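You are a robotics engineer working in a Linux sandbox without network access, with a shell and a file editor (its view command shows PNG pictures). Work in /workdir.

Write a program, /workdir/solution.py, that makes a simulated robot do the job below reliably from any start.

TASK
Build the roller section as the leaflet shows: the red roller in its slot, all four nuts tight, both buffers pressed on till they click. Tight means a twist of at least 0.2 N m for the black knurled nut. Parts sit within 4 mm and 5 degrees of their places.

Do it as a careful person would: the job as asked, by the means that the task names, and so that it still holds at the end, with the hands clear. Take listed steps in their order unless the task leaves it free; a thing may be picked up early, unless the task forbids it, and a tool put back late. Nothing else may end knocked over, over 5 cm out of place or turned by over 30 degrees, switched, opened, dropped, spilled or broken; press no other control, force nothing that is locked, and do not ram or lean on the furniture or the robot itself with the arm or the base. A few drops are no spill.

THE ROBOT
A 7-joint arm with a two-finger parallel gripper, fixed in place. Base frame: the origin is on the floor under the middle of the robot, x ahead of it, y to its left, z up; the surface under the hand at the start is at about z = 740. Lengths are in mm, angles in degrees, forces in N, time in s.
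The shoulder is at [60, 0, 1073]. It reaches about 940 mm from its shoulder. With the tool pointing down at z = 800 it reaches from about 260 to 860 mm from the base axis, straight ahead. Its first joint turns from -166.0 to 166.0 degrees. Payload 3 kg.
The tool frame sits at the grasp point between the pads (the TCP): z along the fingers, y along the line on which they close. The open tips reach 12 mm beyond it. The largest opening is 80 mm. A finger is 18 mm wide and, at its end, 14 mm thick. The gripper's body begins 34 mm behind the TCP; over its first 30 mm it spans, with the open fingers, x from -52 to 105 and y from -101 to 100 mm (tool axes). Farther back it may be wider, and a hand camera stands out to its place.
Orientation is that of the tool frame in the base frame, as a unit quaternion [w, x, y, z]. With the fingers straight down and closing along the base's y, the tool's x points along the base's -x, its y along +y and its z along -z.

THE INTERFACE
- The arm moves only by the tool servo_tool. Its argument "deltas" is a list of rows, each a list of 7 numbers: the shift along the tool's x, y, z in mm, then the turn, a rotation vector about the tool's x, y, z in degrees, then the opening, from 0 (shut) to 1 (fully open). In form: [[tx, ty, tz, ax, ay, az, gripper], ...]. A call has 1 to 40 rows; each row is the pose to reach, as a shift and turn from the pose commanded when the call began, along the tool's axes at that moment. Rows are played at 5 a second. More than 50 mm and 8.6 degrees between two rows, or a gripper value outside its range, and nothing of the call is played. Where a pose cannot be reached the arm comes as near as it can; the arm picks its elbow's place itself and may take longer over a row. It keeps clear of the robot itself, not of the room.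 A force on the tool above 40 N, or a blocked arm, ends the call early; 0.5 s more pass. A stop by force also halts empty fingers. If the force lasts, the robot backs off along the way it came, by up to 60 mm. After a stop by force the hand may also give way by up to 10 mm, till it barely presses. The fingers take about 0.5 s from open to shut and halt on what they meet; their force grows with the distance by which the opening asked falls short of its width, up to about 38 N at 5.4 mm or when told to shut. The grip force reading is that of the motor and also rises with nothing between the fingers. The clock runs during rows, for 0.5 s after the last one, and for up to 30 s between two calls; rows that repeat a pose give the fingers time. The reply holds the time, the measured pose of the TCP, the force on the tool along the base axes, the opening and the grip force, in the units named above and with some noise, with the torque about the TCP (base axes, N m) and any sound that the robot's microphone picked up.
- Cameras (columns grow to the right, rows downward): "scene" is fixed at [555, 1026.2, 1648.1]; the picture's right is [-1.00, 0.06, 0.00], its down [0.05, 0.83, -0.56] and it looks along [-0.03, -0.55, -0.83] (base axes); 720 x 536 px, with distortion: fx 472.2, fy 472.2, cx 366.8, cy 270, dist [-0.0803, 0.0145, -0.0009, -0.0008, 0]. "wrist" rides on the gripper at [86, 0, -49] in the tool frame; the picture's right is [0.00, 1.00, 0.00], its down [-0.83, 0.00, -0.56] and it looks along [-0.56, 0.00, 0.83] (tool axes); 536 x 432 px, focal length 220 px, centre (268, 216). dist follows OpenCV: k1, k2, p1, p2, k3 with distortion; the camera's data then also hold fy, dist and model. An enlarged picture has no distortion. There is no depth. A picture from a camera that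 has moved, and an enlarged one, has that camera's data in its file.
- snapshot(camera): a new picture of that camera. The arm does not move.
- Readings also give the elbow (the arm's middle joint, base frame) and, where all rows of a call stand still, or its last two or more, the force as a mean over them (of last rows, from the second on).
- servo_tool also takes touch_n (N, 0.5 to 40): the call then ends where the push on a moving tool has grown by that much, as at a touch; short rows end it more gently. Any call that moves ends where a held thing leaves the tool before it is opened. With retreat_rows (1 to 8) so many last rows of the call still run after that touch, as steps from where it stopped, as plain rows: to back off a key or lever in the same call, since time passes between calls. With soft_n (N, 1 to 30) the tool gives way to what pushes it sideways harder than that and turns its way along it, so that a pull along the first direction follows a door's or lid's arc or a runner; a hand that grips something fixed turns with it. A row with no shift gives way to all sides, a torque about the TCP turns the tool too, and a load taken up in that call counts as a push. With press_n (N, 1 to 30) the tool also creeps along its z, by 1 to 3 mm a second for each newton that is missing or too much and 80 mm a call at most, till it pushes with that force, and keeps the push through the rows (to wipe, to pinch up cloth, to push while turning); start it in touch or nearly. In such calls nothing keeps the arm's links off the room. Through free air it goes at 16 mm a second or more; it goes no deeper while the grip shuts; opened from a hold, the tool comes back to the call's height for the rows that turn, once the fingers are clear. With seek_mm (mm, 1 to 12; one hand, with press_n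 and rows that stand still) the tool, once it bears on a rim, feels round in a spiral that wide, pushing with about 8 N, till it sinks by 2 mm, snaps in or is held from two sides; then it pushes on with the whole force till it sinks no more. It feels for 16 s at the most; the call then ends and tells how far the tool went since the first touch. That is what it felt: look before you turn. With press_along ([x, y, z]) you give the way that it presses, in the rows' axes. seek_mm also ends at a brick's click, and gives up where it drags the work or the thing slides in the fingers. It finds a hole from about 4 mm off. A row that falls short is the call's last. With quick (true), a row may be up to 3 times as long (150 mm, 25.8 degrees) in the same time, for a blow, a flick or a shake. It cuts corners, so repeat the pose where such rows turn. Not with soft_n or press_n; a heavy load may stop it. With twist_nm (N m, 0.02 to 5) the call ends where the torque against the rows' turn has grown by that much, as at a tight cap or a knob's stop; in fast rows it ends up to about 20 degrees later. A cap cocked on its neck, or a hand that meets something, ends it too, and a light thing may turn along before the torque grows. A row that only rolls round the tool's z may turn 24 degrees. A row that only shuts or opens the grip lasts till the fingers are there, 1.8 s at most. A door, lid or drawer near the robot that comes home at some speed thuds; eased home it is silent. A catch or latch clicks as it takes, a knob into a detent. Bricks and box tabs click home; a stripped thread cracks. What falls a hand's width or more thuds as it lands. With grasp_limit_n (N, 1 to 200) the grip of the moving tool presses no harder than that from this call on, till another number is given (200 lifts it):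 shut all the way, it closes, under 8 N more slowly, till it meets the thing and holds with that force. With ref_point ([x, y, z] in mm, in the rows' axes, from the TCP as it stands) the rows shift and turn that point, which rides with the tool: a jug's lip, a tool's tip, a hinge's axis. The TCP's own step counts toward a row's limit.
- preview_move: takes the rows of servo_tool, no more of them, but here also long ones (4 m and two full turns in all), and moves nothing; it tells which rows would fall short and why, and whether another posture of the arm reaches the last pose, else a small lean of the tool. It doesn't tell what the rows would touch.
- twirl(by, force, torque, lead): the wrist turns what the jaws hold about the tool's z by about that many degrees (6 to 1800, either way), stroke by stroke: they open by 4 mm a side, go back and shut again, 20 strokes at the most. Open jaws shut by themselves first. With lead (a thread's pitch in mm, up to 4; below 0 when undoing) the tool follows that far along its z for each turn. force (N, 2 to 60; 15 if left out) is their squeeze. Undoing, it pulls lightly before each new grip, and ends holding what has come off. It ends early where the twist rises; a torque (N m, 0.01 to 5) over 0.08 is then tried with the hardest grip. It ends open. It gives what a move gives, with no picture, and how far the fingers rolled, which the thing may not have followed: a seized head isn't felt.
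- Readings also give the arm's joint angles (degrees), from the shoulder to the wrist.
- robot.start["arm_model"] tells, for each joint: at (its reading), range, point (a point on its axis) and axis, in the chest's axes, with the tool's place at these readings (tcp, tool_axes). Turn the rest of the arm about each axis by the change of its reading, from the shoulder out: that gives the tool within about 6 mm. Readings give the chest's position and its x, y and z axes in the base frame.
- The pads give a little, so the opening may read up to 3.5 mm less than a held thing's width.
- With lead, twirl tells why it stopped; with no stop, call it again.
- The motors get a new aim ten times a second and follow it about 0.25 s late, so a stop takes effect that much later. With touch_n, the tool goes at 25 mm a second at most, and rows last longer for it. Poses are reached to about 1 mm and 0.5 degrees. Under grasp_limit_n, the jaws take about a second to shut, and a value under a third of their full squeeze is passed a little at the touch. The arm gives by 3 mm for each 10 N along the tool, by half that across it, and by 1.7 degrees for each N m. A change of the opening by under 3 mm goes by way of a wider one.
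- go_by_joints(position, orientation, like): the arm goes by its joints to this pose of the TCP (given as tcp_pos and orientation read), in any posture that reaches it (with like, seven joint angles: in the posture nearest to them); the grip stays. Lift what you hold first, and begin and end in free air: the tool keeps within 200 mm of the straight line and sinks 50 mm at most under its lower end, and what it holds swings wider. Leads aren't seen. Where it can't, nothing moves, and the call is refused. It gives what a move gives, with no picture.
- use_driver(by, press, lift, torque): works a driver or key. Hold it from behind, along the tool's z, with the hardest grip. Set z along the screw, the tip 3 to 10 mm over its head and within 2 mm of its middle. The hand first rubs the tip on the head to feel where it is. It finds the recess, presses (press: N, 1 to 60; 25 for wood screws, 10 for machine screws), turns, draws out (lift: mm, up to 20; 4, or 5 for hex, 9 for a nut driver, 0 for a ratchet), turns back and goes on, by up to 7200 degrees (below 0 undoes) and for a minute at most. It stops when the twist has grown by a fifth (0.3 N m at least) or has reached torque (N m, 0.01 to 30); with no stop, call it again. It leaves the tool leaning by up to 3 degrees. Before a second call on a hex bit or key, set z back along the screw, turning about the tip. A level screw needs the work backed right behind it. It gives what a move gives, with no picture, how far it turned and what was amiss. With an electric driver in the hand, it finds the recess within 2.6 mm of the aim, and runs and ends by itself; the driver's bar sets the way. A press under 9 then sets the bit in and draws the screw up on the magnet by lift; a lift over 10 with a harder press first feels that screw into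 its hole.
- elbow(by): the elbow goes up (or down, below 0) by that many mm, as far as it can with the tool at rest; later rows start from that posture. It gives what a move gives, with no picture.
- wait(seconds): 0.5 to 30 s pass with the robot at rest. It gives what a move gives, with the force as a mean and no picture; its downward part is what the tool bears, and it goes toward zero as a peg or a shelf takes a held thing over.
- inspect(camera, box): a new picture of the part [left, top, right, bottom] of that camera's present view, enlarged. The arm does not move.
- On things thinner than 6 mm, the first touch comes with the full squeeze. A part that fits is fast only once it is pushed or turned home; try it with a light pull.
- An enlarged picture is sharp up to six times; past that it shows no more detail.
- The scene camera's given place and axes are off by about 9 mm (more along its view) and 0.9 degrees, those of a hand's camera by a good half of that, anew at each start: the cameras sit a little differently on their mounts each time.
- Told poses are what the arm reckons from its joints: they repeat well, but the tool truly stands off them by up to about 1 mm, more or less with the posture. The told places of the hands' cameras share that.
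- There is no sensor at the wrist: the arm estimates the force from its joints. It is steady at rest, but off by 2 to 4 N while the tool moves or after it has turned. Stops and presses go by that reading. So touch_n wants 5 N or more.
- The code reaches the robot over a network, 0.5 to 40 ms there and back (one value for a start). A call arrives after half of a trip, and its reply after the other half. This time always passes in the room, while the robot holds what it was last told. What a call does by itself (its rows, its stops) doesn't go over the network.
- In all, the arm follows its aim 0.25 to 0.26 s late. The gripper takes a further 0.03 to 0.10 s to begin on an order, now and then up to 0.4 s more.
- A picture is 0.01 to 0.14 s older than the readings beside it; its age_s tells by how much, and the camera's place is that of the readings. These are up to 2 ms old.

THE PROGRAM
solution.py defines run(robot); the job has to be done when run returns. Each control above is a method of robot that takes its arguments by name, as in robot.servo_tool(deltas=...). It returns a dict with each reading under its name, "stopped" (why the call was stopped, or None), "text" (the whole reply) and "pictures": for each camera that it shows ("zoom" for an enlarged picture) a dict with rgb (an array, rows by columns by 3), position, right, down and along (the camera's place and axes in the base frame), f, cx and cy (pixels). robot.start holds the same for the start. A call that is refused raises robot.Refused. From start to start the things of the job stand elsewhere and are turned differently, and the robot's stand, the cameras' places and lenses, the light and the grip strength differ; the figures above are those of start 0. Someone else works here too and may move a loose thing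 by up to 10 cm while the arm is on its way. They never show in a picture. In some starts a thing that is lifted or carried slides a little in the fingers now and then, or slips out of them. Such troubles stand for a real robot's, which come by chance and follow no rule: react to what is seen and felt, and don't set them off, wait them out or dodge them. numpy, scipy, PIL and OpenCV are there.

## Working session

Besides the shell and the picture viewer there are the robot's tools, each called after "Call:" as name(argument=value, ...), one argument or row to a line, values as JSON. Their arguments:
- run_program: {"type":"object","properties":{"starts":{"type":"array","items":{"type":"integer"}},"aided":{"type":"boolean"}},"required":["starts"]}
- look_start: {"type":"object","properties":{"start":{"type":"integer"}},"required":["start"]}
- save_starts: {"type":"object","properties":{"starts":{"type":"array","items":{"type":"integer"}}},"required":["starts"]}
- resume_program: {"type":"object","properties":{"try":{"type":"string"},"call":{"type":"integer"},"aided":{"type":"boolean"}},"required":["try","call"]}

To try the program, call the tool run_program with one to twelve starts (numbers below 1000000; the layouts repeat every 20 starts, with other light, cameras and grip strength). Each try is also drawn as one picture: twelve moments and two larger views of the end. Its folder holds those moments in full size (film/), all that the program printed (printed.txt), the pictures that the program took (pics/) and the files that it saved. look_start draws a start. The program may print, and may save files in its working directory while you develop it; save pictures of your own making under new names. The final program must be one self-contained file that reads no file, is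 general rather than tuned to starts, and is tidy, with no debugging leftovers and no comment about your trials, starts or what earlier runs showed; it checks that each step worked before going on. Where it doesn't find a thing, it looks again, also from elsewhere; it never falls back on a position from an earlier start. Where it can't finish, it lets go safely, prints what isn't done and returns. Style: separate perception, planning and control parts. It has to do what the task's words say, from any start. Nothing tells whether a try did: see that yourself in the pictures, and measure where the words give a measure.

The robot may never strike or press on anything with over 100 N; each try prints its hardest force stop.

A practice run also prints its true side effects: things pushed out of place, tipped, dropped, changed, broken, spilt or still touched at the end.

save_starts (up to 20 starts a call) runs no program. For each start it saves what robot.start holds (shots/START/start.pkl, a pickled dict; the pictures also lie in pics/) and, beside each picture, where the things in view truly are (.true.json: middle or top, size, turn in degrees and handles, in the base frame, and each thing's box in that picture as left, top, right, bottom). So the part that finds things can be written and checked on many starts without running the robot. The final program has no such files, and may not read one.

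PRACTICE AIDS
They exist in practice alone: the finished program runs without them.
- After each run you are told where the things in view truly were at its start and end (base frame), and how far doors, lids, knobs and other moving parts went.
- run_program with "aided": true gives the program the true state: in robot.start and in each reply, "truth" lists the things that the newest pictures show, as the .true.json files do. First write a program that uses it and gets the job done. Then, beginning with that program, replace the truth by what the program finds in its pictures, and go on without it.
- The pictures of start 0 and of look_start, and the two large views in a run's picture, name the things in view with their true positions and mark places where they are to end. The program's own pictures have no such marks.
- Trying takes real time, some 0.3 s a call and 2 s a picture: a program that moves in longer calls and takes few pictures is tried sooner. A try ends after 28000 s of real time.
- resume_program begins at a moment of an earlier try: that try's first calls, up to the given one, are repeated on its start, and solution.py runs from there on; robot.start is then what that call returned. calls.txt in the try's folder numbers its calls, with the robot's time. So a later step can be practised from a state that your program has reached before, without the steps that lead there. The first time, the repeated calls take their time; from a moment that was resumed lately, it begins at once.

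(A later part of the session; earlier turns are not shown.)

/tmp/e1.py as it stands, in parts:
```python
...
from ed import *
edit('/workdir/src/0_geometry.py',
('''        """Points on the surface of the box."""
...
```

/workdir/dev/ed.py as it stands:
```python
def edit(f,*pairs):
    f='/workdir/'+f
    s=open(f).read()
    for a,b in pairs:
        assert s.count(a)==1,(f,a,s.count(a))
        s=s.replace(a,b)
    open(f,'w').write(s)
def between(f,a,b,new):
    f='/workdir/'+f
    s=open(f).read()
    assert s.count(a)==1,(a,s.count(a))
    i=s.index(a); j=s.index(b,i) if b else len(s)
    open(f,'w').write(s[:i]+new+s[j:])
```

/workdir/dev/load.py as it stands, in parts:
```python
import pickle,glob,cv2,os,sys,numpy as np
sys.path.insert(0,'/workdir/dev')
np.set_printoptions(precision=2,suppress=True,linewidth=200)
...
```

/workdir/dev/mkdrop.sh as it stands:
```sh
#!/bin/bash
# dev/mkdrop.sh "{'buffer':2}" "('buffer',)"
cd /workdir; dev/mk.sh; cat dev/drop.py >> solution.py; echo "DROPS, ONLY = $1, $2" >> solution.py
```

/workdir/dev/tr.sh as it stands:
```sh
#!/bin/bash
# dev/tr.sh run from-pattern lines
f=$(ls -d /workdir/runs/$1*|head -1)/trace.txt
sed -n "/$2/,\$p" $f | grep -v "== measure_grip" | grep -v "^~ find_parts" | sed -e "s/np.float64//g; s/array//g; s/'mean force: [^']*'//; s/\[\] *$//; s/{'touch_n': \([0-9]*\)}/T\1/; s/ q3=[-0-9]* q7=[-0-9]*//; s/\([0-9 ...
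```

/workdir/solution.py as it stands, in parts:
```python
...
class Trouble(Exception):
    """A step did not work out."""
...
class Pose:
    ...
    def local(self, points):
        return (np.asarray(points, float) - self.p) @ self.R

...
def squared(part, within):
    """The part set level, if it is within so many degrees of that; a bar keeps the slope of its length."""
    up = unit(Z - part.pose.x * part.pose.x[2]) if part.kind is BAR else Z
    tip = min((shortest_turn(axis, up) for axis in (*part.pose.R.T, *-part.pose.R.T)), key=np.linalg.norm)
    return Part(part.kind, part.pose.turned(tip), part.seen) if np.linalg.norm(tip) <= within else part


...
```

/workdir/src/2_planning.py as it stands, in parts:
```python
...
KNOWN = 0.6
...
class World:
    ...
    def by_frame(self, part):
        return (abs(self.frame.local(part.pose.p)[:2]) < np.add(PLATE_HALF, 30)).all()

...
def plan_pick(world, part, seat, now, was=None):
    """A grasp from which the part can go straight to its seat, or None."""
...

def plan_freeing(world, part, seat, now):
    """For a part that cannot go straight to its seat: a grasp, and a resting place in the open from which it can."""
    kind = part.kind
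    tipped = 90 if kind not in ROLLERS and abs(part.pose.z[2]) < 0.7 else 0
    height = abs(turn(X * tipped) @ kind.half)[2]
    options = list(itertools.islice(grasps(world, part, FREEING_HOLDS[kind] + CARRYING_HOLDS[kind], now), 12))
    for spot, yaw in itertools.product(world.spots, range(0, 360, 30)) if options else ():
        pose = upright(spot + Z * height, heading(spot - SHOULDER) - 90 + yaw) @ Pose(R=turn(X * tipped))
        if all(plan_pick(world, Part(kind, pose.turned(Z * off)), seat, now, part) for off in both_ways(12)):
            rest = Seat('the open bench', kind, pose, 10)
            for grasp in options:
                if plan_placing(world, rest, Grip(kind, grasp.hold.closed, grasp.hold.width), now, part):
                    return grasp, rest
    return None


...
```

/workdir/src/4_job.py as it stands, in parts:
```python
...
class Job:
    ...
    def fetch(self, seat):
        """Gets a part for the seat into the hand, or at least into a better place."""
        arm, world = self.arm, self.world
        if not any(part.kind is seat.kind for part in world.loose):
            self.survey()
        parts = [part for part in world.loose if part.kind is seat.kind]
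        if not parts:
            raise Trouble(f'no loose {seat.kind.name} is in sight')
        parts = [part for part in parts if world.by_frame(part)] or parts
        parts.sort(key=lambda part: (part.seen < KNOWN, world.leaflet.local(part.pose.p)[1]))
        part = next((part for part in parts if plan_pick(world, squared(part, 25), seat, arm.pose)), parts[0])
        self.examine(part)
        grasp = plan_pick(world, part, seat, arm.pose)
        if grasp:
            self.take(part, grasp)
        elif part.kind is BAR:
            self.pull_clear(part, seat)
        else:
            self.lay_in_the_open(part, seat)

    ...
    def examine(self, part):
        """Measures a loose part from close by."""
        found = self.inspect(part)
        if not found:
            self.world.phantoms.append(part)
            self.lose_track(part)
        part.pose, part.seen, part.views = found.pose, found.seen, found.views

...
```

Call:
run_program(
  starts=[21,22,23,24,25,26,27,28],
)

```text
start 21: the program ran to its end; ended at 525 s after 236 calls; force stops 0; side effects: none; picture: runs/034_start21/film.png
truly, at the start (base frame, mm): grey drum roller middle [555.0, -428.0, 770.0], turned 90.0 degrees; grey drum roller middle [555.0, -292.0, 770.0], turned 90.0 degrees; grey drum roller middle [705.0, -464.0, 770.0], turned 90.0 degrees; red brake roller middle [555.0, -360.0, 770.0], turned 90.0 degrees; grey drum roller middle [705.0, -396.0, 770.0], turned 90.0 degrees; blue keeper bar middle [591.0, 23.0, 758.0], turned 87.0 degrees; blue keeper bar middle [535.0, 29.0, 758.0], turned 88.0 degrees; black knurled nut middle [754.0, 217.0, 753.0], turned 85.0 degrees; black knurled nut middle [729.0, 274.0, 753.0], turned 95.0 degrees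; yellow end buffer middle [758.0, 325.0, 768.0], turned 81.0 degrees; black knurled nut middle [702.0, 206.0, 753.0], turned 91.0 degrees; black knurled nut middle [685.0, 260.0, 753.0], turned 90.0 degrees; yellow end buffer middle [692.0, 330.0, 768.0], turned 83.0 degrees; leaflet middle [392.0, -70.0, 873.0], turned 89.0 degrees
truly, at the end (base frame, mm): grey drum roller middle [705.0, -149.0, 782.0], turned 90.0 degrees; grey drum roller middle [705.0, -213.0, 782.0], turned -90.0 degrees; grey drum roller middle [705.0, 43.0, 782.0], turned 90.0 degrees; red brake roller middle [705.0, -21.0, 782.0], turned 90.0 degrees; grey drum roller middle [705.0, -85.0, 782.0], turned 90.0 degrees; blue keeper bar middle [591.0, 23.0, 758.0], turned 87.0 degrees; blue keeper bar middle [535.0, 29.0, 758.0], turned 88.0 degrees; black knurled nut middle [754.0, 217.0, 753.0], turned 85.0 degrees; black knurled nut middle [729.0, 274.0, 753.0], turned 95.0 degrees; yellow end buffer middle [758.0, 325.0, 768.0], turned 81.0 degrees; black knurled nut middle [702.0, 206.0, 753.0], turned 91.0 degrees; black knurled nut middle [685.0, 260.0, 753.0], turned 90.0 degrees; yellow end buffer middle [692.0, 330.0, 768.0], turned 83.0 degrees; leaflet middle [392.0, -70.0, 873.0], turned 89.0 degrees
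DROP roller 1 at [ 704. -312.  844.]
roller 1: a move was stopped: harness
  found grey roller frame [-249.    1.   23.] axes up [0. 0. 1.] seen 0.89
DROP roller 2 at [ 561. -346.  832.]
roller 2: a move was stopped: harness
  found red roller frame [-295.  148.   35.] axes up [0. 0. 1.] seen 0.93
DROP roller 3 at [ 705. -396.  863.]
roller 3: a move was stopped: harness
  found grey roller frame [-311.   19.   30.] axes up [0. 0. 1.] seen 0.72
DROP roller 4 at [ 704. -221.  841.]
roller 4: a move was stopped: harness
  found grey roller frame [-150.   -0.   50.] axes up [0. 0. 1.] seen 0.95
DROP roller 5 at [ 636. -324.  821.]
roller 5: a move was stopped: harness
  found grey roller frame [-333.   83.   23.] axes up [0. 0. 1.] seen 0.80
The roller section is built.
real time 630.5012333393097

start 22: the program ran to its end; ended at 559 s after 266 calls; force stops 0; side effects: none; picture: runs/034_start22/film.png
truly, at the start (base frame, mm): grey drum roller middle [695.0, 90.0, 770.0], turned 135.0 degrees; grey drum roller middle [599.0, 186.0, 770.0], turned 135.0 degrees; grey drum roller middle [827.0, 170.0, 770.0], turned 135.0 degrees; red brake roller middle [647.0, 138.0, 770.0], turned 135.0 degrees; grey drum roller middle [779.0, 218.0, 770.0], turned 135.0 degrees; blue keeper bar middle [427.0, 415.0, 758.0], turned 130.0 degrees; blue keeper bar middle [393.0, 379.0, 758.0], turned 135.0 degrees; black knurled nut middle [381.0, 650.0, 753.0], turned 132.0 degrees; black knurled nut middle [354.0, 690.0, 753.0], turned 141.0 degrees; yellow end buffer middle [303.0, 749.0, 768.0], turned 134.0 degrees; black knurled nut middle [340.0, 629.0, 753.0], turned 135.0 degrees; black knurled nut middle [301.0, 668.0, 753.0], turned 135.0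 degrees; yellow end buffer middle [253.0, 695.0, 768.0], turned 133.0 degrees; leaflet middle [333.0, 219.0, 873.0], turned 134.0 degrees
truly, at the end (base frame, mm): grey drum roller middle [604.0, 394.0, 782.0], turned 135.0 degrees; grey drum roller middle [649.0, 348.0, 782.0], turned 135.0 degrees; grey drum roller middle [468.0, 529.0, 782.0], turned 135.0 degrees; red brake roller middle [514.0, 484.0, 782.0], turned 135.0 degrees; grey drum roller middle [559.0, 439.0, 782.0], turned -45.0 degrees; blue keeper bar middle [427.0, 415.0, 758.0], turned 130.0 degrees; blue keeper bar middle [393.0, 379.0, 758.0], turned 135.0 degrees; black knurled nut middle [381.0, 650.0, 753.0], turned 132.0 degrees; black knurled nut middle [354.0, 690.0, 753.0], turned 141.0 degrees; yellow end buffer middle [303.0, 749.0, 768.0], turned 134.0 degrees; black knurled nut middle [340.0, 629.0, 753.0], turned 135.0 degrees; black knurled nut middle [301.0, 668.0, 753.0], turned 135.0 degrees; yellow end buffer middle [253.0, 695.0, 768.0], turned 133.0 degrees; leaflet middle [333.0, 219.0, 873.0], turned 134.0 degrees
DROP roller 1 at [531. 466. 841.]
roller 1: a move was stopped: harness
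  found grey roller frame [27.  0. 51.] axes up [0. 0. 1.] seen 0.88
DROP roller 2 at [529. 443. 841.]
roller 2: a move was stopped: harness
  found red roller frame [14. 10. 51.] axes up [-0.27  0.8   0.54] seen 0.97
  found red roller frame [404. 205.  24.] axes up [0. 0. 1.] seen 0.93
DROP roller 3 at [694. 303. 857.]
roller 3: a move was stopped: harness
  found grey roller frame [-250.    0.   24.] axes up [-0. -0.  1.] seen 0.71
DROP roller 4 at [715. 282. 848.]
roller 4: a move was stopped: harness
  found grey roller frame [-248.   -3.   25.] axes up [ 0. -0.  1.] seen 0.72
DROP roller 5 at [649. 349. 848.]
roller 5: a move was stopped: harness
  found grey roller frame [-129.    0.   42.] axes up [ 0. -0.  1.] seen 0.96
The roller section is built.
real time 610.8297123908997

start 23: the program ran to its end; ended at 536 s after 253 calls; force stops 1, the hardest at 51 N; side effects: none; picture: runs/034_start23/film.png
truly, at the start (base frame, mm): grey drum roller middle [695.0, 90.0, 770.0], turned 135.0 degrees; grey drum roller middle [599.0, 186.0, 770.0], turned 135.0 degrees; grey drum roller middle [827.0, 170.0, 770.0], turned 135.0 degrees; red brake roller middle [647.0, 138.0, 770.0], turned 135.0 degrees; grey drum roller middle [779.0, 218.0, 770.0], turned 135.0 degrees; blue keeper bar middle [436.0, 429.0, 758.0], turned 135.0 degrees; blue keeper bar middle [387.0, 369.0, 758.0], turned 135.0 degrees; black knurled nut middle [383.0, 671.0, 753.0], turned 135.0 degrees; black knurled nut middle [359.0, 709.0, 753.0], turned 135.0 degrees; yellow end buffer middle [320.0, 747.0, 768.0], turned 132.0 degrees; black knurled nut middle [337.0, 612.0, 753.0], turned 137.0 degrees; black knurled nut middle [294.0, 684.0, 753.0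], turned 136.0 degrees; yellow end buffer middle [273.0, 730.0, 768.0], turned 131.0 degrees; leaflet middle [297.0, 271.0, 873.0], turned 134.0 degrees
truly, at the end (base frame, mm): grey drum roller middle [604.0, 393.0, 782.0], turned 135.0 degrees; grey drum roller middle [649.0, 347.0, 782.0], turned 135.0 degrees; grey drum roller middle [469.0, 529.0, 782.0], turned 135.0 degrees; red brake roller middle [514.0, 483.0, 782.0], turned -45.0 degrees; grey drum roller middle [559.0, 438.0, 782.0], turned 135.0 degrees; blue keeper bar middle [436.0, 429.0, 758.0], turned 135.0 degrees; blue keeper bar middle [387.0, 369.0, 758.0], turned 135.0 degrees; black knurled nut middle [383.0, 671.0, 753.0], turned 135.0 degrees; black knurled nut middle [359.0, 709.0, 753.0], turned 135.0 degrees; yellow end buffer middle [320.0, 747.0, 768.0], turned 132.0 degrees; black knurled nut middle [337.0, 612.0, 753.0], turned 137.0 degrees; black knurled nut middle [294.0, 684.0, 753.0], turned 136.0 degrees; yellow end buffer middle [273.0, 730.0, 768.0], turned 131.0 degrees; leaflet middle [297.0, 271.0, 873.0], turned 134.0 degrees
DROP roller 1 at [626. 371. 840.]
roller 1: a move was stopped: harness
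  found grey roller frame [-107.   -0.   52.] axes up [-0. -0.  1.] seen 0.95
DROP roller 2 at [530. 442. 840.]
roller 2: a move was stopped: harness
  found red roller frame [27.  7. 48.] axes up [ 0.66  0.73 -0.17] seen 0.90
  found red roller frame [406. 191.  25.] axes up [0. 0. 1.] seen 0.95
DROP roller 3 at [643. 354. 841.]
roller 3: a move was stopped: harness
  found grey roller frame [-128.   -0.   43.] axes up [0. 0. 1.] seen 0.94
DROP roller 4 at [736. 261. 817.]
roller 4: a move was stopped: harness
  found grey roller frame [-248.   -2.   25.] axes up [-0.  0.  1.] seen 0.67
DROP roller 5 at [678. 319. 849.]
roller 5: a move was stopped: harness
  found grey roller frame [-165.    1.   55.] axes up [0.   0.08 1.  ] seen 0.93
The roller section is built.
real time 568.5975272655487

start 24: the program ran to its end; ended at 829 s after 295 calls; force stops 0; side effects: section roller on the floor; picture: runs/034_start24/film.png
truly, at the start (base frame, mm): grey drum roller middle [695.0, 90.0, 770.0], turned 135.0 degrees; grey drum roller middle [599.0, 186.0, 770.0], turned 135.0 degrees; grey drum roller middle [827.0, 170.0, 770.0], turned 135.0 degrees; red brake roller middle [647.0, 138.0, 770.0], turned 135.0 degrees; grey drum roller middle [779.0, 218.0, 770.0], turned 135.0 degrees; blue keeper bar middle [417.0, 445.0, 758.0], turned 132.0 degrees; blue keeper bar middle [361.0, 390.0, 758.0], turned 132.0 degrees; black knurled nut middle [383.0, 671.0, 753.0], turned 135.0 degrees; black knurled nut middle [341.0, 695.0, 753.0], turned 124.0 degrees; yellow end buffer middle [320.0, 748.0, 768.0], turned 138.0 degrees; black knurled nut middle [355.0, 623.0, 753.0], turned 135.0 degrees; black knurled nut middle [301.0, 668.0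, 753.0], turned 135.0 degrees; yellow end buffer middle [272.0, 717.0, 768.0], turned 136.0 degrees; leaflet middle [340.0, 220.0, 873.0], turned 135.0 degrees
truly, at the end (base frame, mm): grey drum roller middle [604.0, 393.0, 782.0], turned -45.0 degrees; grey drum roller middle [559.0, 439.0, 782.0], turned -45.0 degrees; red brake roller middle [514.0, 484.0, 782.0], turned 135.0 degrees; grey drum roller middle [468.0, 529.0, 782.0], turned 135.0 degrees; blue keeper bar middle [416.0, 447.0, 758.0], turned 132.0 degrees; blue keeper bar middle [359.0, 390.0, 754.0], turned 130.0 degrees; black knurled nut middle [383.0, 671.0, 753.0], turned 135.0 degrees; black knurled nut middle [341.0, 695.0, 753.0], turned 124.0 degrees; yellow end buffer middle [320.0, 748.0, 768.0], turned 138.0 degrees; black knurled nut middle [355.0, 623.0, 753.0], turned 135.0 degrees; black knurled nut middle [301.0, 668.0, 753.0], turned 135.0 degrees; yellow end buffer middle [272.0, 717.0, 768.0], turned 136.0 degrees; leaflet middle [340.0, 220.0, 873.0], turned 135.0 degrees
DROP roller 1 at [696. 301. 857.]
roller 1: a move was stopped: harness
  found grey roller frame [-246.   -5.   26.] axes up [-0.  0.  1.] seen 0.74
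DROP roller 2 at [562. 360. 837.]
roller 2: a move was stopped: harness
roller 2: roller 2 did not go down into its place
roller 2: roller 2 did not go down into its place
  found red roller frame [-294.  146.   38.] axes up [-0. -0.  1.] seen 0.87
DROP roller 3 at [827. 171. 840.]
roller 3: a move was stopped: harness
  found grey roller frame [-311.    5.   31.] axes up [-0. -0.  1.] seen 0.83
roller 4: a move was stopped: stopped in row 6: the held thing left the tool; the commanded pose is now the measured one
DROP roller 4 at [605. 188. 848.]
roller 4: a move was stopped: harness
  found grey roller frame [-105.  151.   25.] axes up [ 0. -0.  1.] seen 0.81
roller 5: no loose grey roller is in sight
roller 5: no loose grey roller is in sight
roller 5: no loose grey roller is in sight
roller 5: the grey roller is not where it was
roller 5: no loose grey roller is in sight
roller 5: no loose grey roller is in sight
Stopped: roller 5 could not be fitted. Not done: roller 5.
real time 970.0734856128693

start 25: the program ran to its end; ended at 770 s after 265 calls; force stops 0; side effects: none; picture: runs/034_start25/film.png
truly, at the start (base frame, mm): grey drum roller middle [695.0, 90.0, 770.0], turned 135.0 degrees; grey drum roller middle [599.0, 186.0, 770.0], turned 135.0 degrees; grey drum roller middle [827.0, 170.0, 770.0], turned 135.0 degrees; red brake roller middle [647.0, 138.0, 770.0], turned 135.0 degrees; grey drum roller middle [779.0, 218.0, 770.0], turned 135.0 degrees; blue keeper bar middle [436.0, 417.0, 758.0], turned 138.0 degrees; blue keeper bar middle [393.0, 373.0, 758.0], turned 135.0 degrees; black knurled nut middle [383.0, 671.0, 753.0], turned 135.0 degrees; black knurled nut middle [337.0, 727.0, 753.0], turned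 131.0 degrees; yellow end buffer middle [289.0, 743.0, 768.0], turned 131.0 degrees; black knurled nut middle [340.0, 629.0, 753.0], turned 135.0 degrees; black knurled nut middle [301.0, 668.0, 753.0], turned 135.0 degrees; yellow end buffer middle [274.0, 700.0, 768.0], turned 139.0 degrees; leaflet middle [340.0, 220.0, 873.0], turned 135.0 degrees
truly, at the end (base frame, mm): grey drum roller middle [604.0, 393.0, 782.0], turned 135.0 degrees; grey drum roller middle [559.0, 438.0, 782.0], turned 135.0 degrees; grey drum roller middle [1441.0, -394.0, 764.0], turned -42.0 degrees; red brake roller middle [514.0, 483.0, 782.0], turned -45.0 degrees; grey drum roller middle [468.0, 529.0, 782.0], turned 135.0 degrees; blue keeper bar middle [433.0, 422.0, 758.0], turned 139.0 degrees; blue keeper bar middle [393.0, 373.0, 758.0], turned 134.0 degrees; black knurled nut middle [383.0, 671.0, 753.0], turned 135.0 degrees; black knurled nut middle [337.0, 727.0, 753.0], turned 131.0 degrees; yellow end buffer middle [289.0, 743.0, 768.0], turned 131.0 degrees; black knurled nut middle [340.0, 629.0, 753.0], turned 135.0 degrees; black knurled nut middle [301.0, 668.0, 753.0], turned 135.0 degrees; yellow end buffer middle [274.0, 700.0, 768.0], turned 139.0 degrees; leaflet middle [340.0, 220.0, 873.0], turned 135.0 degrees
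DROP roller 1 at [654. 343. 840.]
roller 1: a move was stopped: harness
  found grey roller frame [-145.   -0.   52.] axes up [-0. -0.  1.] seen 0.87
DROP roller 2 at [615. 221. 848.]
roller 2: a move was stopped: harness
  found red roller frame [-296.  112.   35.] axes up [-0.01  0.35  0.94] seen 0.92
DROP roller 3 at [827. 171. 882.]
roller 3: a move was stopped: harness
  found grey roller frame [-207.  150.   31.] axes up [ 0. -0.  1.] seen 0.68
roller 3: a move was stopped: stopped in row 13: the held thing left the tool; the commanded pose is now the measured one
  found grey roller frame [-139.  121.   25.] axes up [-0.  0.  1.] seen 0.75
DROP roller 4 at [698.  97. 849.]
roller 4: a move was stopped: harness
  found grey roller frame [-343.  148.   31.] axes up [-0. -0.  1.] seen 0.66
roller 5: no loose grey roller is in sight
roller 5: no loose grey roller is in sight
roller 5: no loose grey roller is in sight
roller 5: no loose grey roller is in sight
roller 5: no loose grey roller is in sight
roller 5: no loose grey roller is in sight
Stopped: roller 5 could not be fitted. Not done: roller 5.
real time 989.5730018615723

start 26: the program ran to its end; ended at 525 s after 254 calls; force stops 0; side effects: none; picture: runs/034_start26/film.png
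truly, at the start (base frame, mm): grey drum roller middle [695.0, 90.0, 770.0], turned 135.0 degrees; grey drum roller middle [599.0, 186.0, 770.0], turned 135.0 degrees; grey drum roller middle [827.0, 170.0, 770.0], turned 135.0 degrees; red brake roller middle [647.0, 138.0, 770.0], turned 135.0 degrees; grey drum roller middle [779.0, 218.0, 770.0], turned 135.0 degrees; blue keeper bar middle [430.0, 416.0, 758.0], turned 135.0 degrees; blue keeper bar middle [391.0, 377.0, 758.0], turned 135.0 degrees; black knurled nut middle [386.0, 687.0, 753.0], turned 133.0 degrees; black knurled nut middle [332.0, 723.0, 753.0], turned 133.0 degrees; yellow end buffer middle [290.0, 757.0, 768.0], turned 135.0 degrees; black knurled nut middle [357.0, 629.0, 753.0], turned 130.0 degrees; black knurled nut middle [315.0, 651.0, 753.0], turned 145.0 degrees; yellow end buffer middle [258.0, 693.0, 768.0], turned 149.0 degrees; leaflet middle [304.0, 253.0, 873.0], turned 137.0 degrees
truly, at the end (base frame, mm): grey drum roller middle [650.0, 348.0, 782.0], turned 135.0 degrees; grey drum roller middle [604.0, 393.0, 782.0], turned 135.0 degrees; grey drum roller middle [559.0, 439.0, 782.0], turned 135.0 degrees; red brake roller middle [514.0, 483.0, 782.0], turned 135.0 degrees; grey drum roller middle [468.0, 529.0, 782.0], turned 135.0 degrees; blue keeper bar middle [430.0, 416.0, 758.0], turned 135.0 degrees; blue keeper bar middle [391.0, 377.0, 758.0], turned 135.0 degrees; black knurled nut middle [386.0, 687.0, 753.0], turned 133.0 degrees; black knurled nut middle [332.0, 723.0, 753.0], turned 133.0 degrees; yellow end buffer middle [290.0, 757.0, 768.0], turned 135.0 degrees; black knurled nut middle [357.0, 629.0, 753.0], turned 130.0 degrees; black knurled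 nut middle [315.0, 651.0, 753.0], turned 145.0 degrees; yellow end buffer middle [258.0, 693.0, 768.0], turned 149.0 degrees; leaflet middle [304.0, 253.0, 873.0], turned 137.0 degrees
DROP roller 1 at [675. 322. 857.]
roller 1: a move was stopped: harness
  found grey roller frame [-165.   -1.   51.] axes up [0. 0. 1.] seen 0.95
DROP roller 2 at [645. 140. 819.]
roller 2: a move was stopped: harness
  found red roller frame [-275.  155.   30.] axes up [-0.  0.  1.] seen 0.96
DROP roller 3 at [561. 435. 840.]
roller 3: a move was stopped: harness
  found grey roller frame [-15.   1.  50.] axes up [ 0. -0.  1.] seen 0.94
DROP roller 4 at [719. 239. 812.]
roller 4: a move was stopped: harness
  found grey roller frame [-249.   44.   24.] axes up [ 0. -0.  1.] seen 0.74
roller 4: a move was stopped: stopped in row 6: the held thing left the tool; the commanded pose is now the measured one
  found grey roller frame [-247.   37.   23.] axes up [-0. -0.  1.] seen 0.66
DROP roller 5 at [707. 289. 848.]
roller 5: a move was stopped: harness
  found grey roller frame [-250.   13.   24.] axes up [ 0. -0.  1.] seen 0.65
The roller section is built.
real time 585.3630928993225

start 27: the program ran to its end; ended at 550 s after 262 calls; force stops 2, the hardest at 41 N; side effects: none; picture: runs/034_start27/film.png
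truly, at the start (base frame, mm): grey drum roller middle [555.0, -428.0, 770.0], turned 90.0 degrees; grey drum roller middle [555.0, -292.0, 770.0], turned 90.0 degrees; grey drum roller middle [705.0, -464.0, 770.0], turned 90.0 degrees; red brake roller middle [555.0, -360.0, 770.0], turned 90.0 degrees; grey drum roller middle [705.0, -396.0, 770.0], turned 90.0 degrees; blue keeper bar middle [589.0, -9.0, 758.0], turned 90.0 degrees; blue keeper bar middle [513.0, 21.0, 744.0], turned 91.0 degrees; black knurled nut middle [728.0, 214.0, 753.0], turned 95.0 degrees; black knurled nut middle [745.0, 260.0, 753.0], turned 90.0 degrees; yellow end buffer middle [759.0, 325.0, 768.0], turned 90.0 degrees; black knurled nut middle [685.0, 204.0, 753.0], turned 90.0 degrees; black knurled nut middle [685.0, 260.0, 753.0], turned 90.0 degrees; yellow end buffer middle [698.0, 306.0, 768.0], turned 112.0 degrees; leaflet middle [388.0, -67.0, 873.0], turned 90.0 degrees
truly, at the end (base frame, mm): grey drum roller middle [705.0, -149.0, 782.0], turned 90.0 degrees; grey drum roller middle [705.0, -213.0, 782.0], turned 90.0 degrees; grey drum roller middle [705.0, 43.0, 782.0], turned 90.0 degrees; red brake roller middle [705.0, -21.0, 782.0], turned 90.0 degrees; grey drum roller middle [705.0, -85.0, 782.0], turned -90.0 degrees; blue keeper bar middle [601.0, -9.0, 758.0], turned 83.0 degrees; blue keeper bar middle [513.0, 21.0, 744.0], turned 91.0 degrees; black knurled nut middle [728.0, 214.0, 753.0], turned 95.0 degrees; black knurled nut middle [745.0, 260.0, 753.0], turned 90.0 degrees; yellow end buffer middle [759.0, 325.0, 768.0], turned 90.0 degrees; black knurled nut middle [685.0, 204.0, 753.0], turned 90.0 degrees; black knurled nut middle [685.0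, 260.0, 753.0], turned 90.0 degrees; yellow end buffer middle [698.0, 306.0, 768.0], turned 112.0 degrees; leaflet middle [388.0, -67.0, 873.0], turned 90.0 degrees
DROP roller 1 at [ 705. -265.  856.]
roller 1: a move was stopped: harness
  found grey roller frame [-379.    0.   30.] axes up [-0.  0.  1.] seen 0.96
roller 2: a move was stopped: stopped in row 6: the held thing left the tool; the commanded pose is now the measured one
DROP roller 2 at [ 632. -184.  840.]
roller 2: a move was stopped: harness
  found red roller frame [-108.   90.   48.] axes up [-0. -0.  1.] seen 0.99
roller 2: a move was stopped: stopped in row 10: the force on the tool passed its limit at 41 N (the readings are from after the stop); the commanded pose is now the measured one
roller 2: a move was stopped: stopped in row 3: the force on the tool passed its limit at 40 N (the readings are from after the stop); the commanded pose is now the measured one
DROP roller 3 at [ 698. -353.  813.]
roller 3: a move was stopped: harness
  found grey roller frame [-278.    7.   35.] axes up [ 0. -0.  1.] seen 0.88
DROP roller 4 at [ 705. -307.  853.]
roller 4: a move was stopped: harness
  found grey roller frame [-251.    2.   24.] axes up [ 0. -0.  1.] seen 0.76
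DROP roller 5 at [ 691. -345.  809.]
roller 5: a move was stopped: harness
  found grey roller frame [-250.   19.   23.] axes up [ 0. -0.  1.] seen 0.68
The roller section is built.
real time 600.014402627945

start 28: the program ran to its end; ended at 697 s after 264 calls; force stops 0; side effects: none; picture: runs/034_start28/film.png
truly, at the start (base frame, mm): grey drum roller middle [695.0, 90.0, 770.0], turned 135.0 degrees; grey drum roller middle [599.0, 186.0, 770.0], turned 135.0 degrees; grey drum roller middle [827.0, 170.0, 770.0], turned 135.0 degrees; red brake roller middle [647.0, 138.0, 770.0], turned 135.0 degrees; grey drum roller middle [779.0, 218.0, 770.0], turned 135.0 degrees; blue keeper bar middle [422.0, 417.0, 758.0], turned 132.0 degrees; blue keeper bar middle [392.0, 369.0, 758.0], turned 136.0 degrees; black knurled nut middle [368.0, 661.0, 753.0], turned 129.0 degrees; black knurled nut middle [343.0, 711.0, 753.0], turned 135.0 degrees; yellow end buffer middle [297.0, 729.0, 768.0], turned 138.0 degrees; black knurled nut middle [336.0, 613.0, 753.0], turned 129.0 degrees; black knurled nut middle [315.0, 679.0, 753.0], turned 137.0 degrees; yellow end buffer middle [261.0, 708.0, 768.0], turned 135.0 degrees; leaflet middle [297.0, 258.0, 873.0], turned 134.0 degrees
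truly, at the end (base frame, mm): grey drum roller middle [604.0, 394.0, 782.0], turned 135.0 degrees; grey drum roller middle [469.0, 529.0, 782.0], turned 135.0 degrees; red brake roller middle [514.0, 484.0, 782.0], turned 135.0 degrees; grey drum roller middle [559.0, 438.0, 782.0], turned 135.0 degrees; blue keeper bar middle [422.0, 417.0, 758.0], turned 132.0 degrees; blue keeper bar middle [392.0, 369.0, 758.0], turned 136.0 degrees; black knurled nut middle [368.0, 661.0, 753.0], turned 129.0 degrees; black knurled nut middle [343.0, 711.0, 753.0], turned 135.0 degrees; yellow end buffer middle [297.0, 729.0, 768.0], turned 138.0 degrees; black knurled nut middle [336.0, 613.0, 753.0], turned 129.0 degrees; black knurled nut middle [315.0, 679.0, 753.0], turned 137.0 degrees; yellow end buffer middle [261.0, 708.0, 768.0], turned 135.0 degrees; leaflet middle [297.0, 258.0, 873.0], turned 134.0 degrees
DROP roller 1 at [824. 173. 821.]
roller 1: a move was stopped: harness
  found grey roller frame [-379.   -1.   31.] axes up [0. 0. 1.] seen 0.93
DROP roller 2 at [514. 484. 849.]
roller 2: a move was stopped: harness
  found red roller frame [61.  0. 48.] axes up [-0.   -0.07  1.  ] seen 0.97
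DROP roller 3 at [675. 324. 857.]
roller 3: a move was stopped: harness
  found grey roller frame [-170.   -0.   51.] axes up [ 0. -0.  1.] seen 0.86
DROP roller 4 at [700. 103. 812.]
roller 4: a move was stopped: harness
  found grey roller frame [-207.  150.   30.] axes up [ 0. -0.  1.] seen 0.73
roller 5: the hand has no room to take the grey roller
roller 5: the grey roller is not where it was
roller 5: the grey roller is not where it was
roller 5: the grey roller is not where it was
roller 5: the grey roller is not where it was
roller 5: the grey roller is not where it was
Stopped: roller 5 could not be fitted. Not done: roller 5.
real time 849.3806159496307
```

```bash
cd /workdir && sed -i "s#'/workdir/src/#'src/#" /tmp/e1.py && python3 /tmp/e1.py && grep -n "may_roll" src/2_planning.py; grep -n -B8 -A3 "passed its limit" runs/034_start23/trace.txt | sed -e "s/np.float64//g; s/array//g; s/'mean force: [^']*'//; s/\[\] *$//; s/{'touch_n': \([0-9]*\)}/T\1/; s/ q3=[-0-9]* q7=[-0-9]*//; s/\([0-9]\.[0-9][0-9]\)[0-9]*/\1/g; s/  */ /g" | cut -c1-190; dev/tr.sh 034_start28 "DROP roller 4" 200 | grep -v "servo\|nut\|buffer\|bar" | head -60; ls runs/034_start28/film
```

```text
150:        may_roll = load and load.kind is not BAR
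151:        if may_roll:
157:                if may_roll and self.accounted_for(load):
117- #76 servo n=6 T10 p=[647.0, 138.0, 813.2] F=[1.4, 0.2, -0.3] M=0.17 w=79.9 t=149.9 
118-~ last look [0.03 0.03 0.01]
119- #78 servo n=10 T7 p=[646.7, 138.1, 789.0] F=[-1.8, 1.7, 1.0] M=-0.04 w=79.9 t=152.5 
120- #79 servo n=3 {'grasp_limit_n': 200} p=[646.9, 138.2, 789.1] F=[-1.6, 1.3, 1.3] M=-0.03 w=73.1 t=153.8 
121- #80 servo n=6 p=[646.6, 138.1, 814.1] F=[-1.6, 1.2, -2.1] M=-0.14 w=73.1 t=155.6 
122-~ == place roller 2 real 183
123- #81 servo n=24 p=[525.7, 455.8, 840.3] F=[-0.7, 0.1, 1.5] M=-0.09 w=79.9 t=163.2 
124-DROP roller 2 at [530. 442. 840.]
125: #82 servo n=3 p=[520.6, 453.5, 845.0] F=[-2.4, 0.9, 1.8] M=-0.19 w=26.6 t=164.2 [, 'stops so far: 1, the hardest at 51 N', 'stopped in row 1: the force on the tool passed its limit at 5
126-roller 2: a move was stopped: harness
127-~ == recover real 189
128- #83 servo n=3 {'grasp_limit_n': 200} p=[520.7, 453.5, 845.5] F=[-2.3, 0.7, 1.0] M=-0.17 w=0.0 t=165.6 [, 'stops so far: 1, the hardest at 51 N']
DROP roller 4 at [700. 103. 812.]
roller 4: a move was stopped: harness
~ == recover real 345
~ state 164
~ == fetch roller 4 real 347
~ == survey real 347
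~ find_leaflet (([366.88, 326.7 , 740.45]), (134.46)) (3.7s)
~ grey roller [599.56 185.95 770.18] x[-0.71 0.7 0. ] z[0. 0. 1.] seen 0.84 (66.3s)
~ plan_pick tool [599.56 185.95 788.68] yaw/lean ((315.18), ([ 0., -0., 0.])) open 80.0 w 74 (0.1s)
~ measure grey roller [599.38 185.95 770.21] x[-0.7 0.71 0. ] z[-0. -0. 1.] seen 0.73 (0.1s)
 found grey roller frame [-207. 150. 30.] axes up [ 0. -0. 1.] seen 0.73
~ plan_pick tool [599.38 185.95 788.71] yaw/lean ((314.80), ([ 0., -0., 0.])) open 80.0 w 74 (0.0s)
~ last look [0.01 0.01 0.08]
~ == place roller 4 real 459
~ measure_grip (([-0.52, -0.13, 18.47]), ([-0.01, 0.06, 0.29]), 'part', ([603.72, 393.92, 818.29]))
~ locate grey roller (([ 0.43, -0.47, 0.22]), ([ 0.06, -0. , 0.1 ]), (0.95))
~ state 191
~ == fetch roller 5 real 469
~ == survey real 469
~ find_leaflet (([365.18, 325.17, 740.48]), (134.58)) (5.8s)
~ grey roller [437.61 564.95 813.18] x[-0.71 0.71 0. ] z[-0. -0. 1.] seen 0.55 (65.3s)
~ plan_pick tool [437.61 564.95 831.68] yaw/lean ((315.01), ([ 0., -0., 0.])) open 80.0 w 74 (0.0s)
~ measure grey roller [432.35 565.74 781.52] x[-0.67 0.74 -0. ] z[-0.06 -0.06 1. ] seen 0.65 (1.0s)
~ plan_pick None (0.3s)
roller 5: the hand has no room to take the grey roller
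~ == recover real 576
~ state 203
~ == fetch roller 5 real 577
~ == survey real 577
~ find_leaflet (([367.06, 326.76, 740.07]), (134.46)) (1.3s)
~ grey roller [402.26 537.71 781.41] x[-0.65 0.76 0. ] z[-0.08 -0.07 0.99] seen 0.46 (24.0s)
~ plan_pick tool [402.26 537.71 799.91] yaw/lean ((310.63), ([ 0., -0., 0.])) open 80.0 w 74 (0.0s)
~ measure grey roller [409.07 545.06 779.58] x[-0.73 0.68 0. ] z[0. 0. 1.] seen 0.36 (0.8s)
roller 5: the grey roller is not where it was
~ == recover real 632
~ state 215
~ == fetch roller 5 real 633
~ == survey real 633
~ find_leaflet (([365.38, 325. , 740.4 ]), (134.57)) (1.5s)
~ grey roller [432.56 569.73 803.87] x[-0.71 0.7 0. ] z[0.01 0.01 1. ] seen 0.70 (7.9s)
~ plan_pick tool [432.56 569.73 822.37] yaw/lean ((315.31), ([-0., 0., 0.])) open 80.0 w 74 (0.1s)
~ measure grey roller [428.91 571.01 773.38] x[-0.7 0.71 -0. ] z[-0. -0. 1.] seen 0.36 (0.9s)
roller 5: the grey roller is not where it was
~ == recover real 665
~ state 227
~ == fetch roller 5 real 666
~ == survey real 666
~ find_leaflet (([367.14, 326.59, 740.53]), (134.44)) (2.1s)
~ grey roller [402.21 537.8 780.77] x[-0.65 0.76 0.01] z[-0.1 -0.1 0.99] seen 0.47 (27.7s)
~ plan_pick tool [402.21 537.8 799.27] yaw/lean ((310.25), ([ 0., -0., 0.])) open 80.0 w 74 (0.0s)
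~ measure grey roller [408.64 545.24 778.97] x[-0.72 0.69 0. ] z[0. 0. 1.] seen 0.29 (0.9s)
roller 5: the grey roller is not where it was
~ == recover real 727
~ state 239
~ == fetch roller 5 real 727
~ == survey real 727
~ find_leaflet (([365.37, 325.16, 740.09]), (134.58)) (2.3s)
~ grey roller [432.81 569.54 802.77] x[-0.71 0.71 0. ] z[0.02 0.02 1. ] seen 0.70 (29.3s)
~ plan_pick tool [432.81 569.54 821.27] yaw/lean ((314.88), ([-0., 0., 0.])) open 80.0 w 74 (0.1s)
~ measure grey roller [425.62 573.68 795.94] x[-0.69 0.73 0. ] z[-0. -0. 1.] seen 0.31 (1.2s)
00_0s.png
01_23s.png
02_64s.png
03_94s.png
04_134s.png
05_188s.png
06_246s.png
07_327s.png
08_421s.png
09_521s.png
10_657s.png
11_697s.png
```

View /workdir/runs/034_start28/film.png

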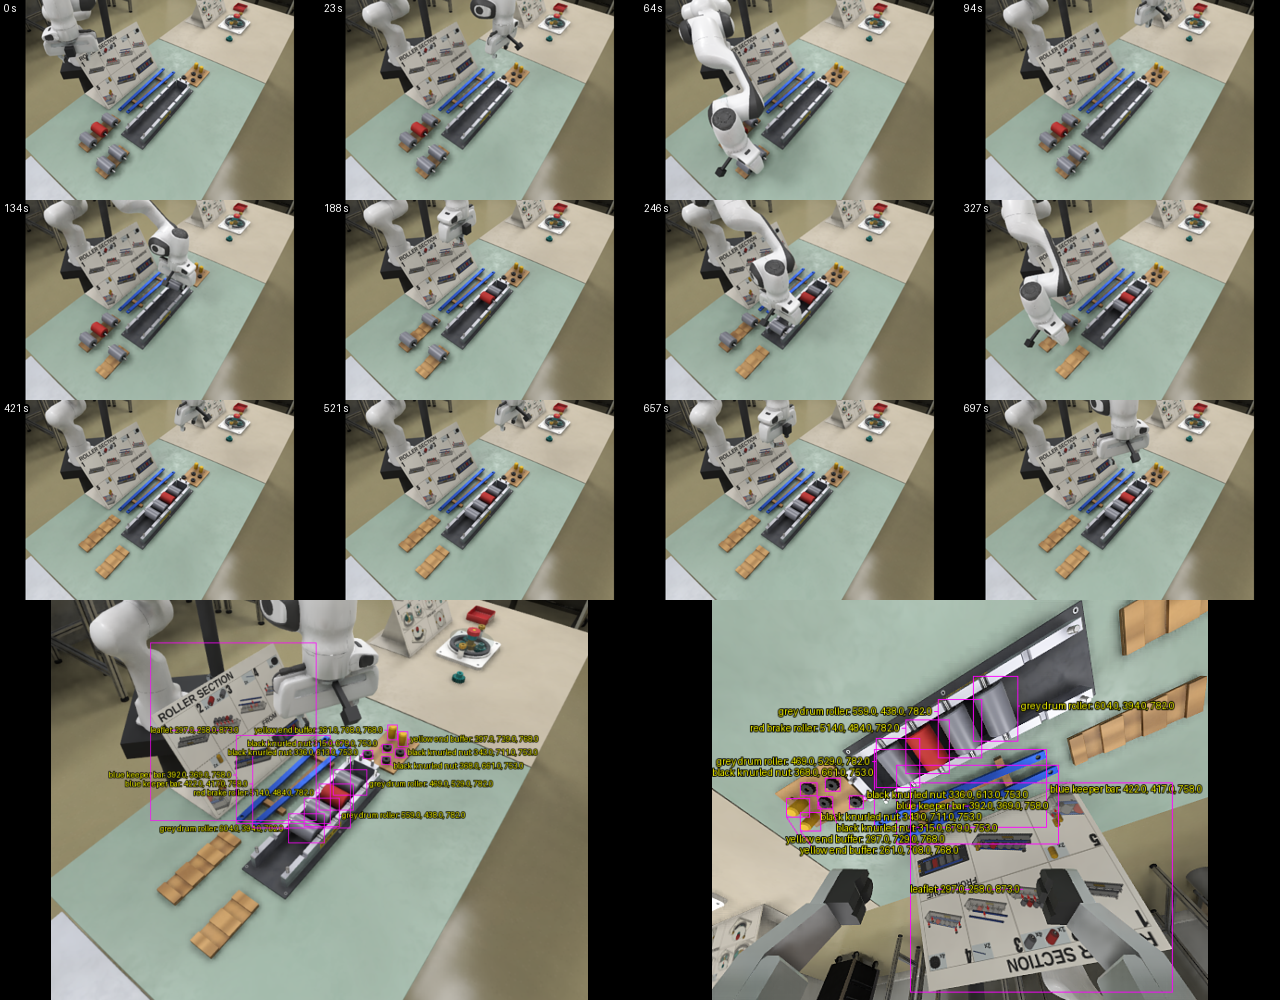

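```bash
cd /workdir && cat > /tmp/e2.py <<'E'
import sys; sys.path.insert(0,'/workdir/dev')
from ed import *
edit('src/4_job.py',
('''        parts = [part for part in world.loose if part.kind is seat.kind]
        if not parts:
            raise Trouble(f'no loose {seat.kind.name} is in sight')
        parts = [part for part in parts if world.by_frame(part)] or parts
        parts.sort(key=lambda part: (part.seen < KNOWN, world.leaflet.local(part.pose.p)[1]))
        part = next((part for part in parts if plan_pick(world, squared(part, 25), seat, arm.pose)), parts[0])
        self.examine(part)
''','''        part = choose_part(world, seat, arm.pose)
        if not part:
            raise Trouble(f'no loose {seat.kind.name} is in sight')
        self.examine(part)
'''))
edit('src/2_planning.py',
('''def plan_freeing(''','''def choose_part(world, seat, now):
    """The loose part to take next, or None: first any that lies on the frame, then those in front of the others."""
    def rank(part):
        depth = world.leaflet.local(part.pose.p)[1]
        return part.seen < KNOWN, depth + 0.3 * np.linalg.norm(part.pose.p - seat.pose.p)

    parts = sorted((part for part in world.loose if part.kind is seat.kind), key=rank)
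    parts = [part for part in parts if world.by_frame(part)] or parts
    easy = (part for part in parts if plan_pick(world, squared(part, 25), seat, now, part))
    return next(itertools.chain(easy, parts), None)


def plan_freeing('''))
E
python3 /tmp/e2.py && dev/mkdrop.sh "{'buffer':1}" "('buffer',)" && tail -2 solution.py
```

```text
1893 solution.py
ATTEMPTS = 6
DROPS, ONLY = {'buffer':1}, ('buffer',)
```

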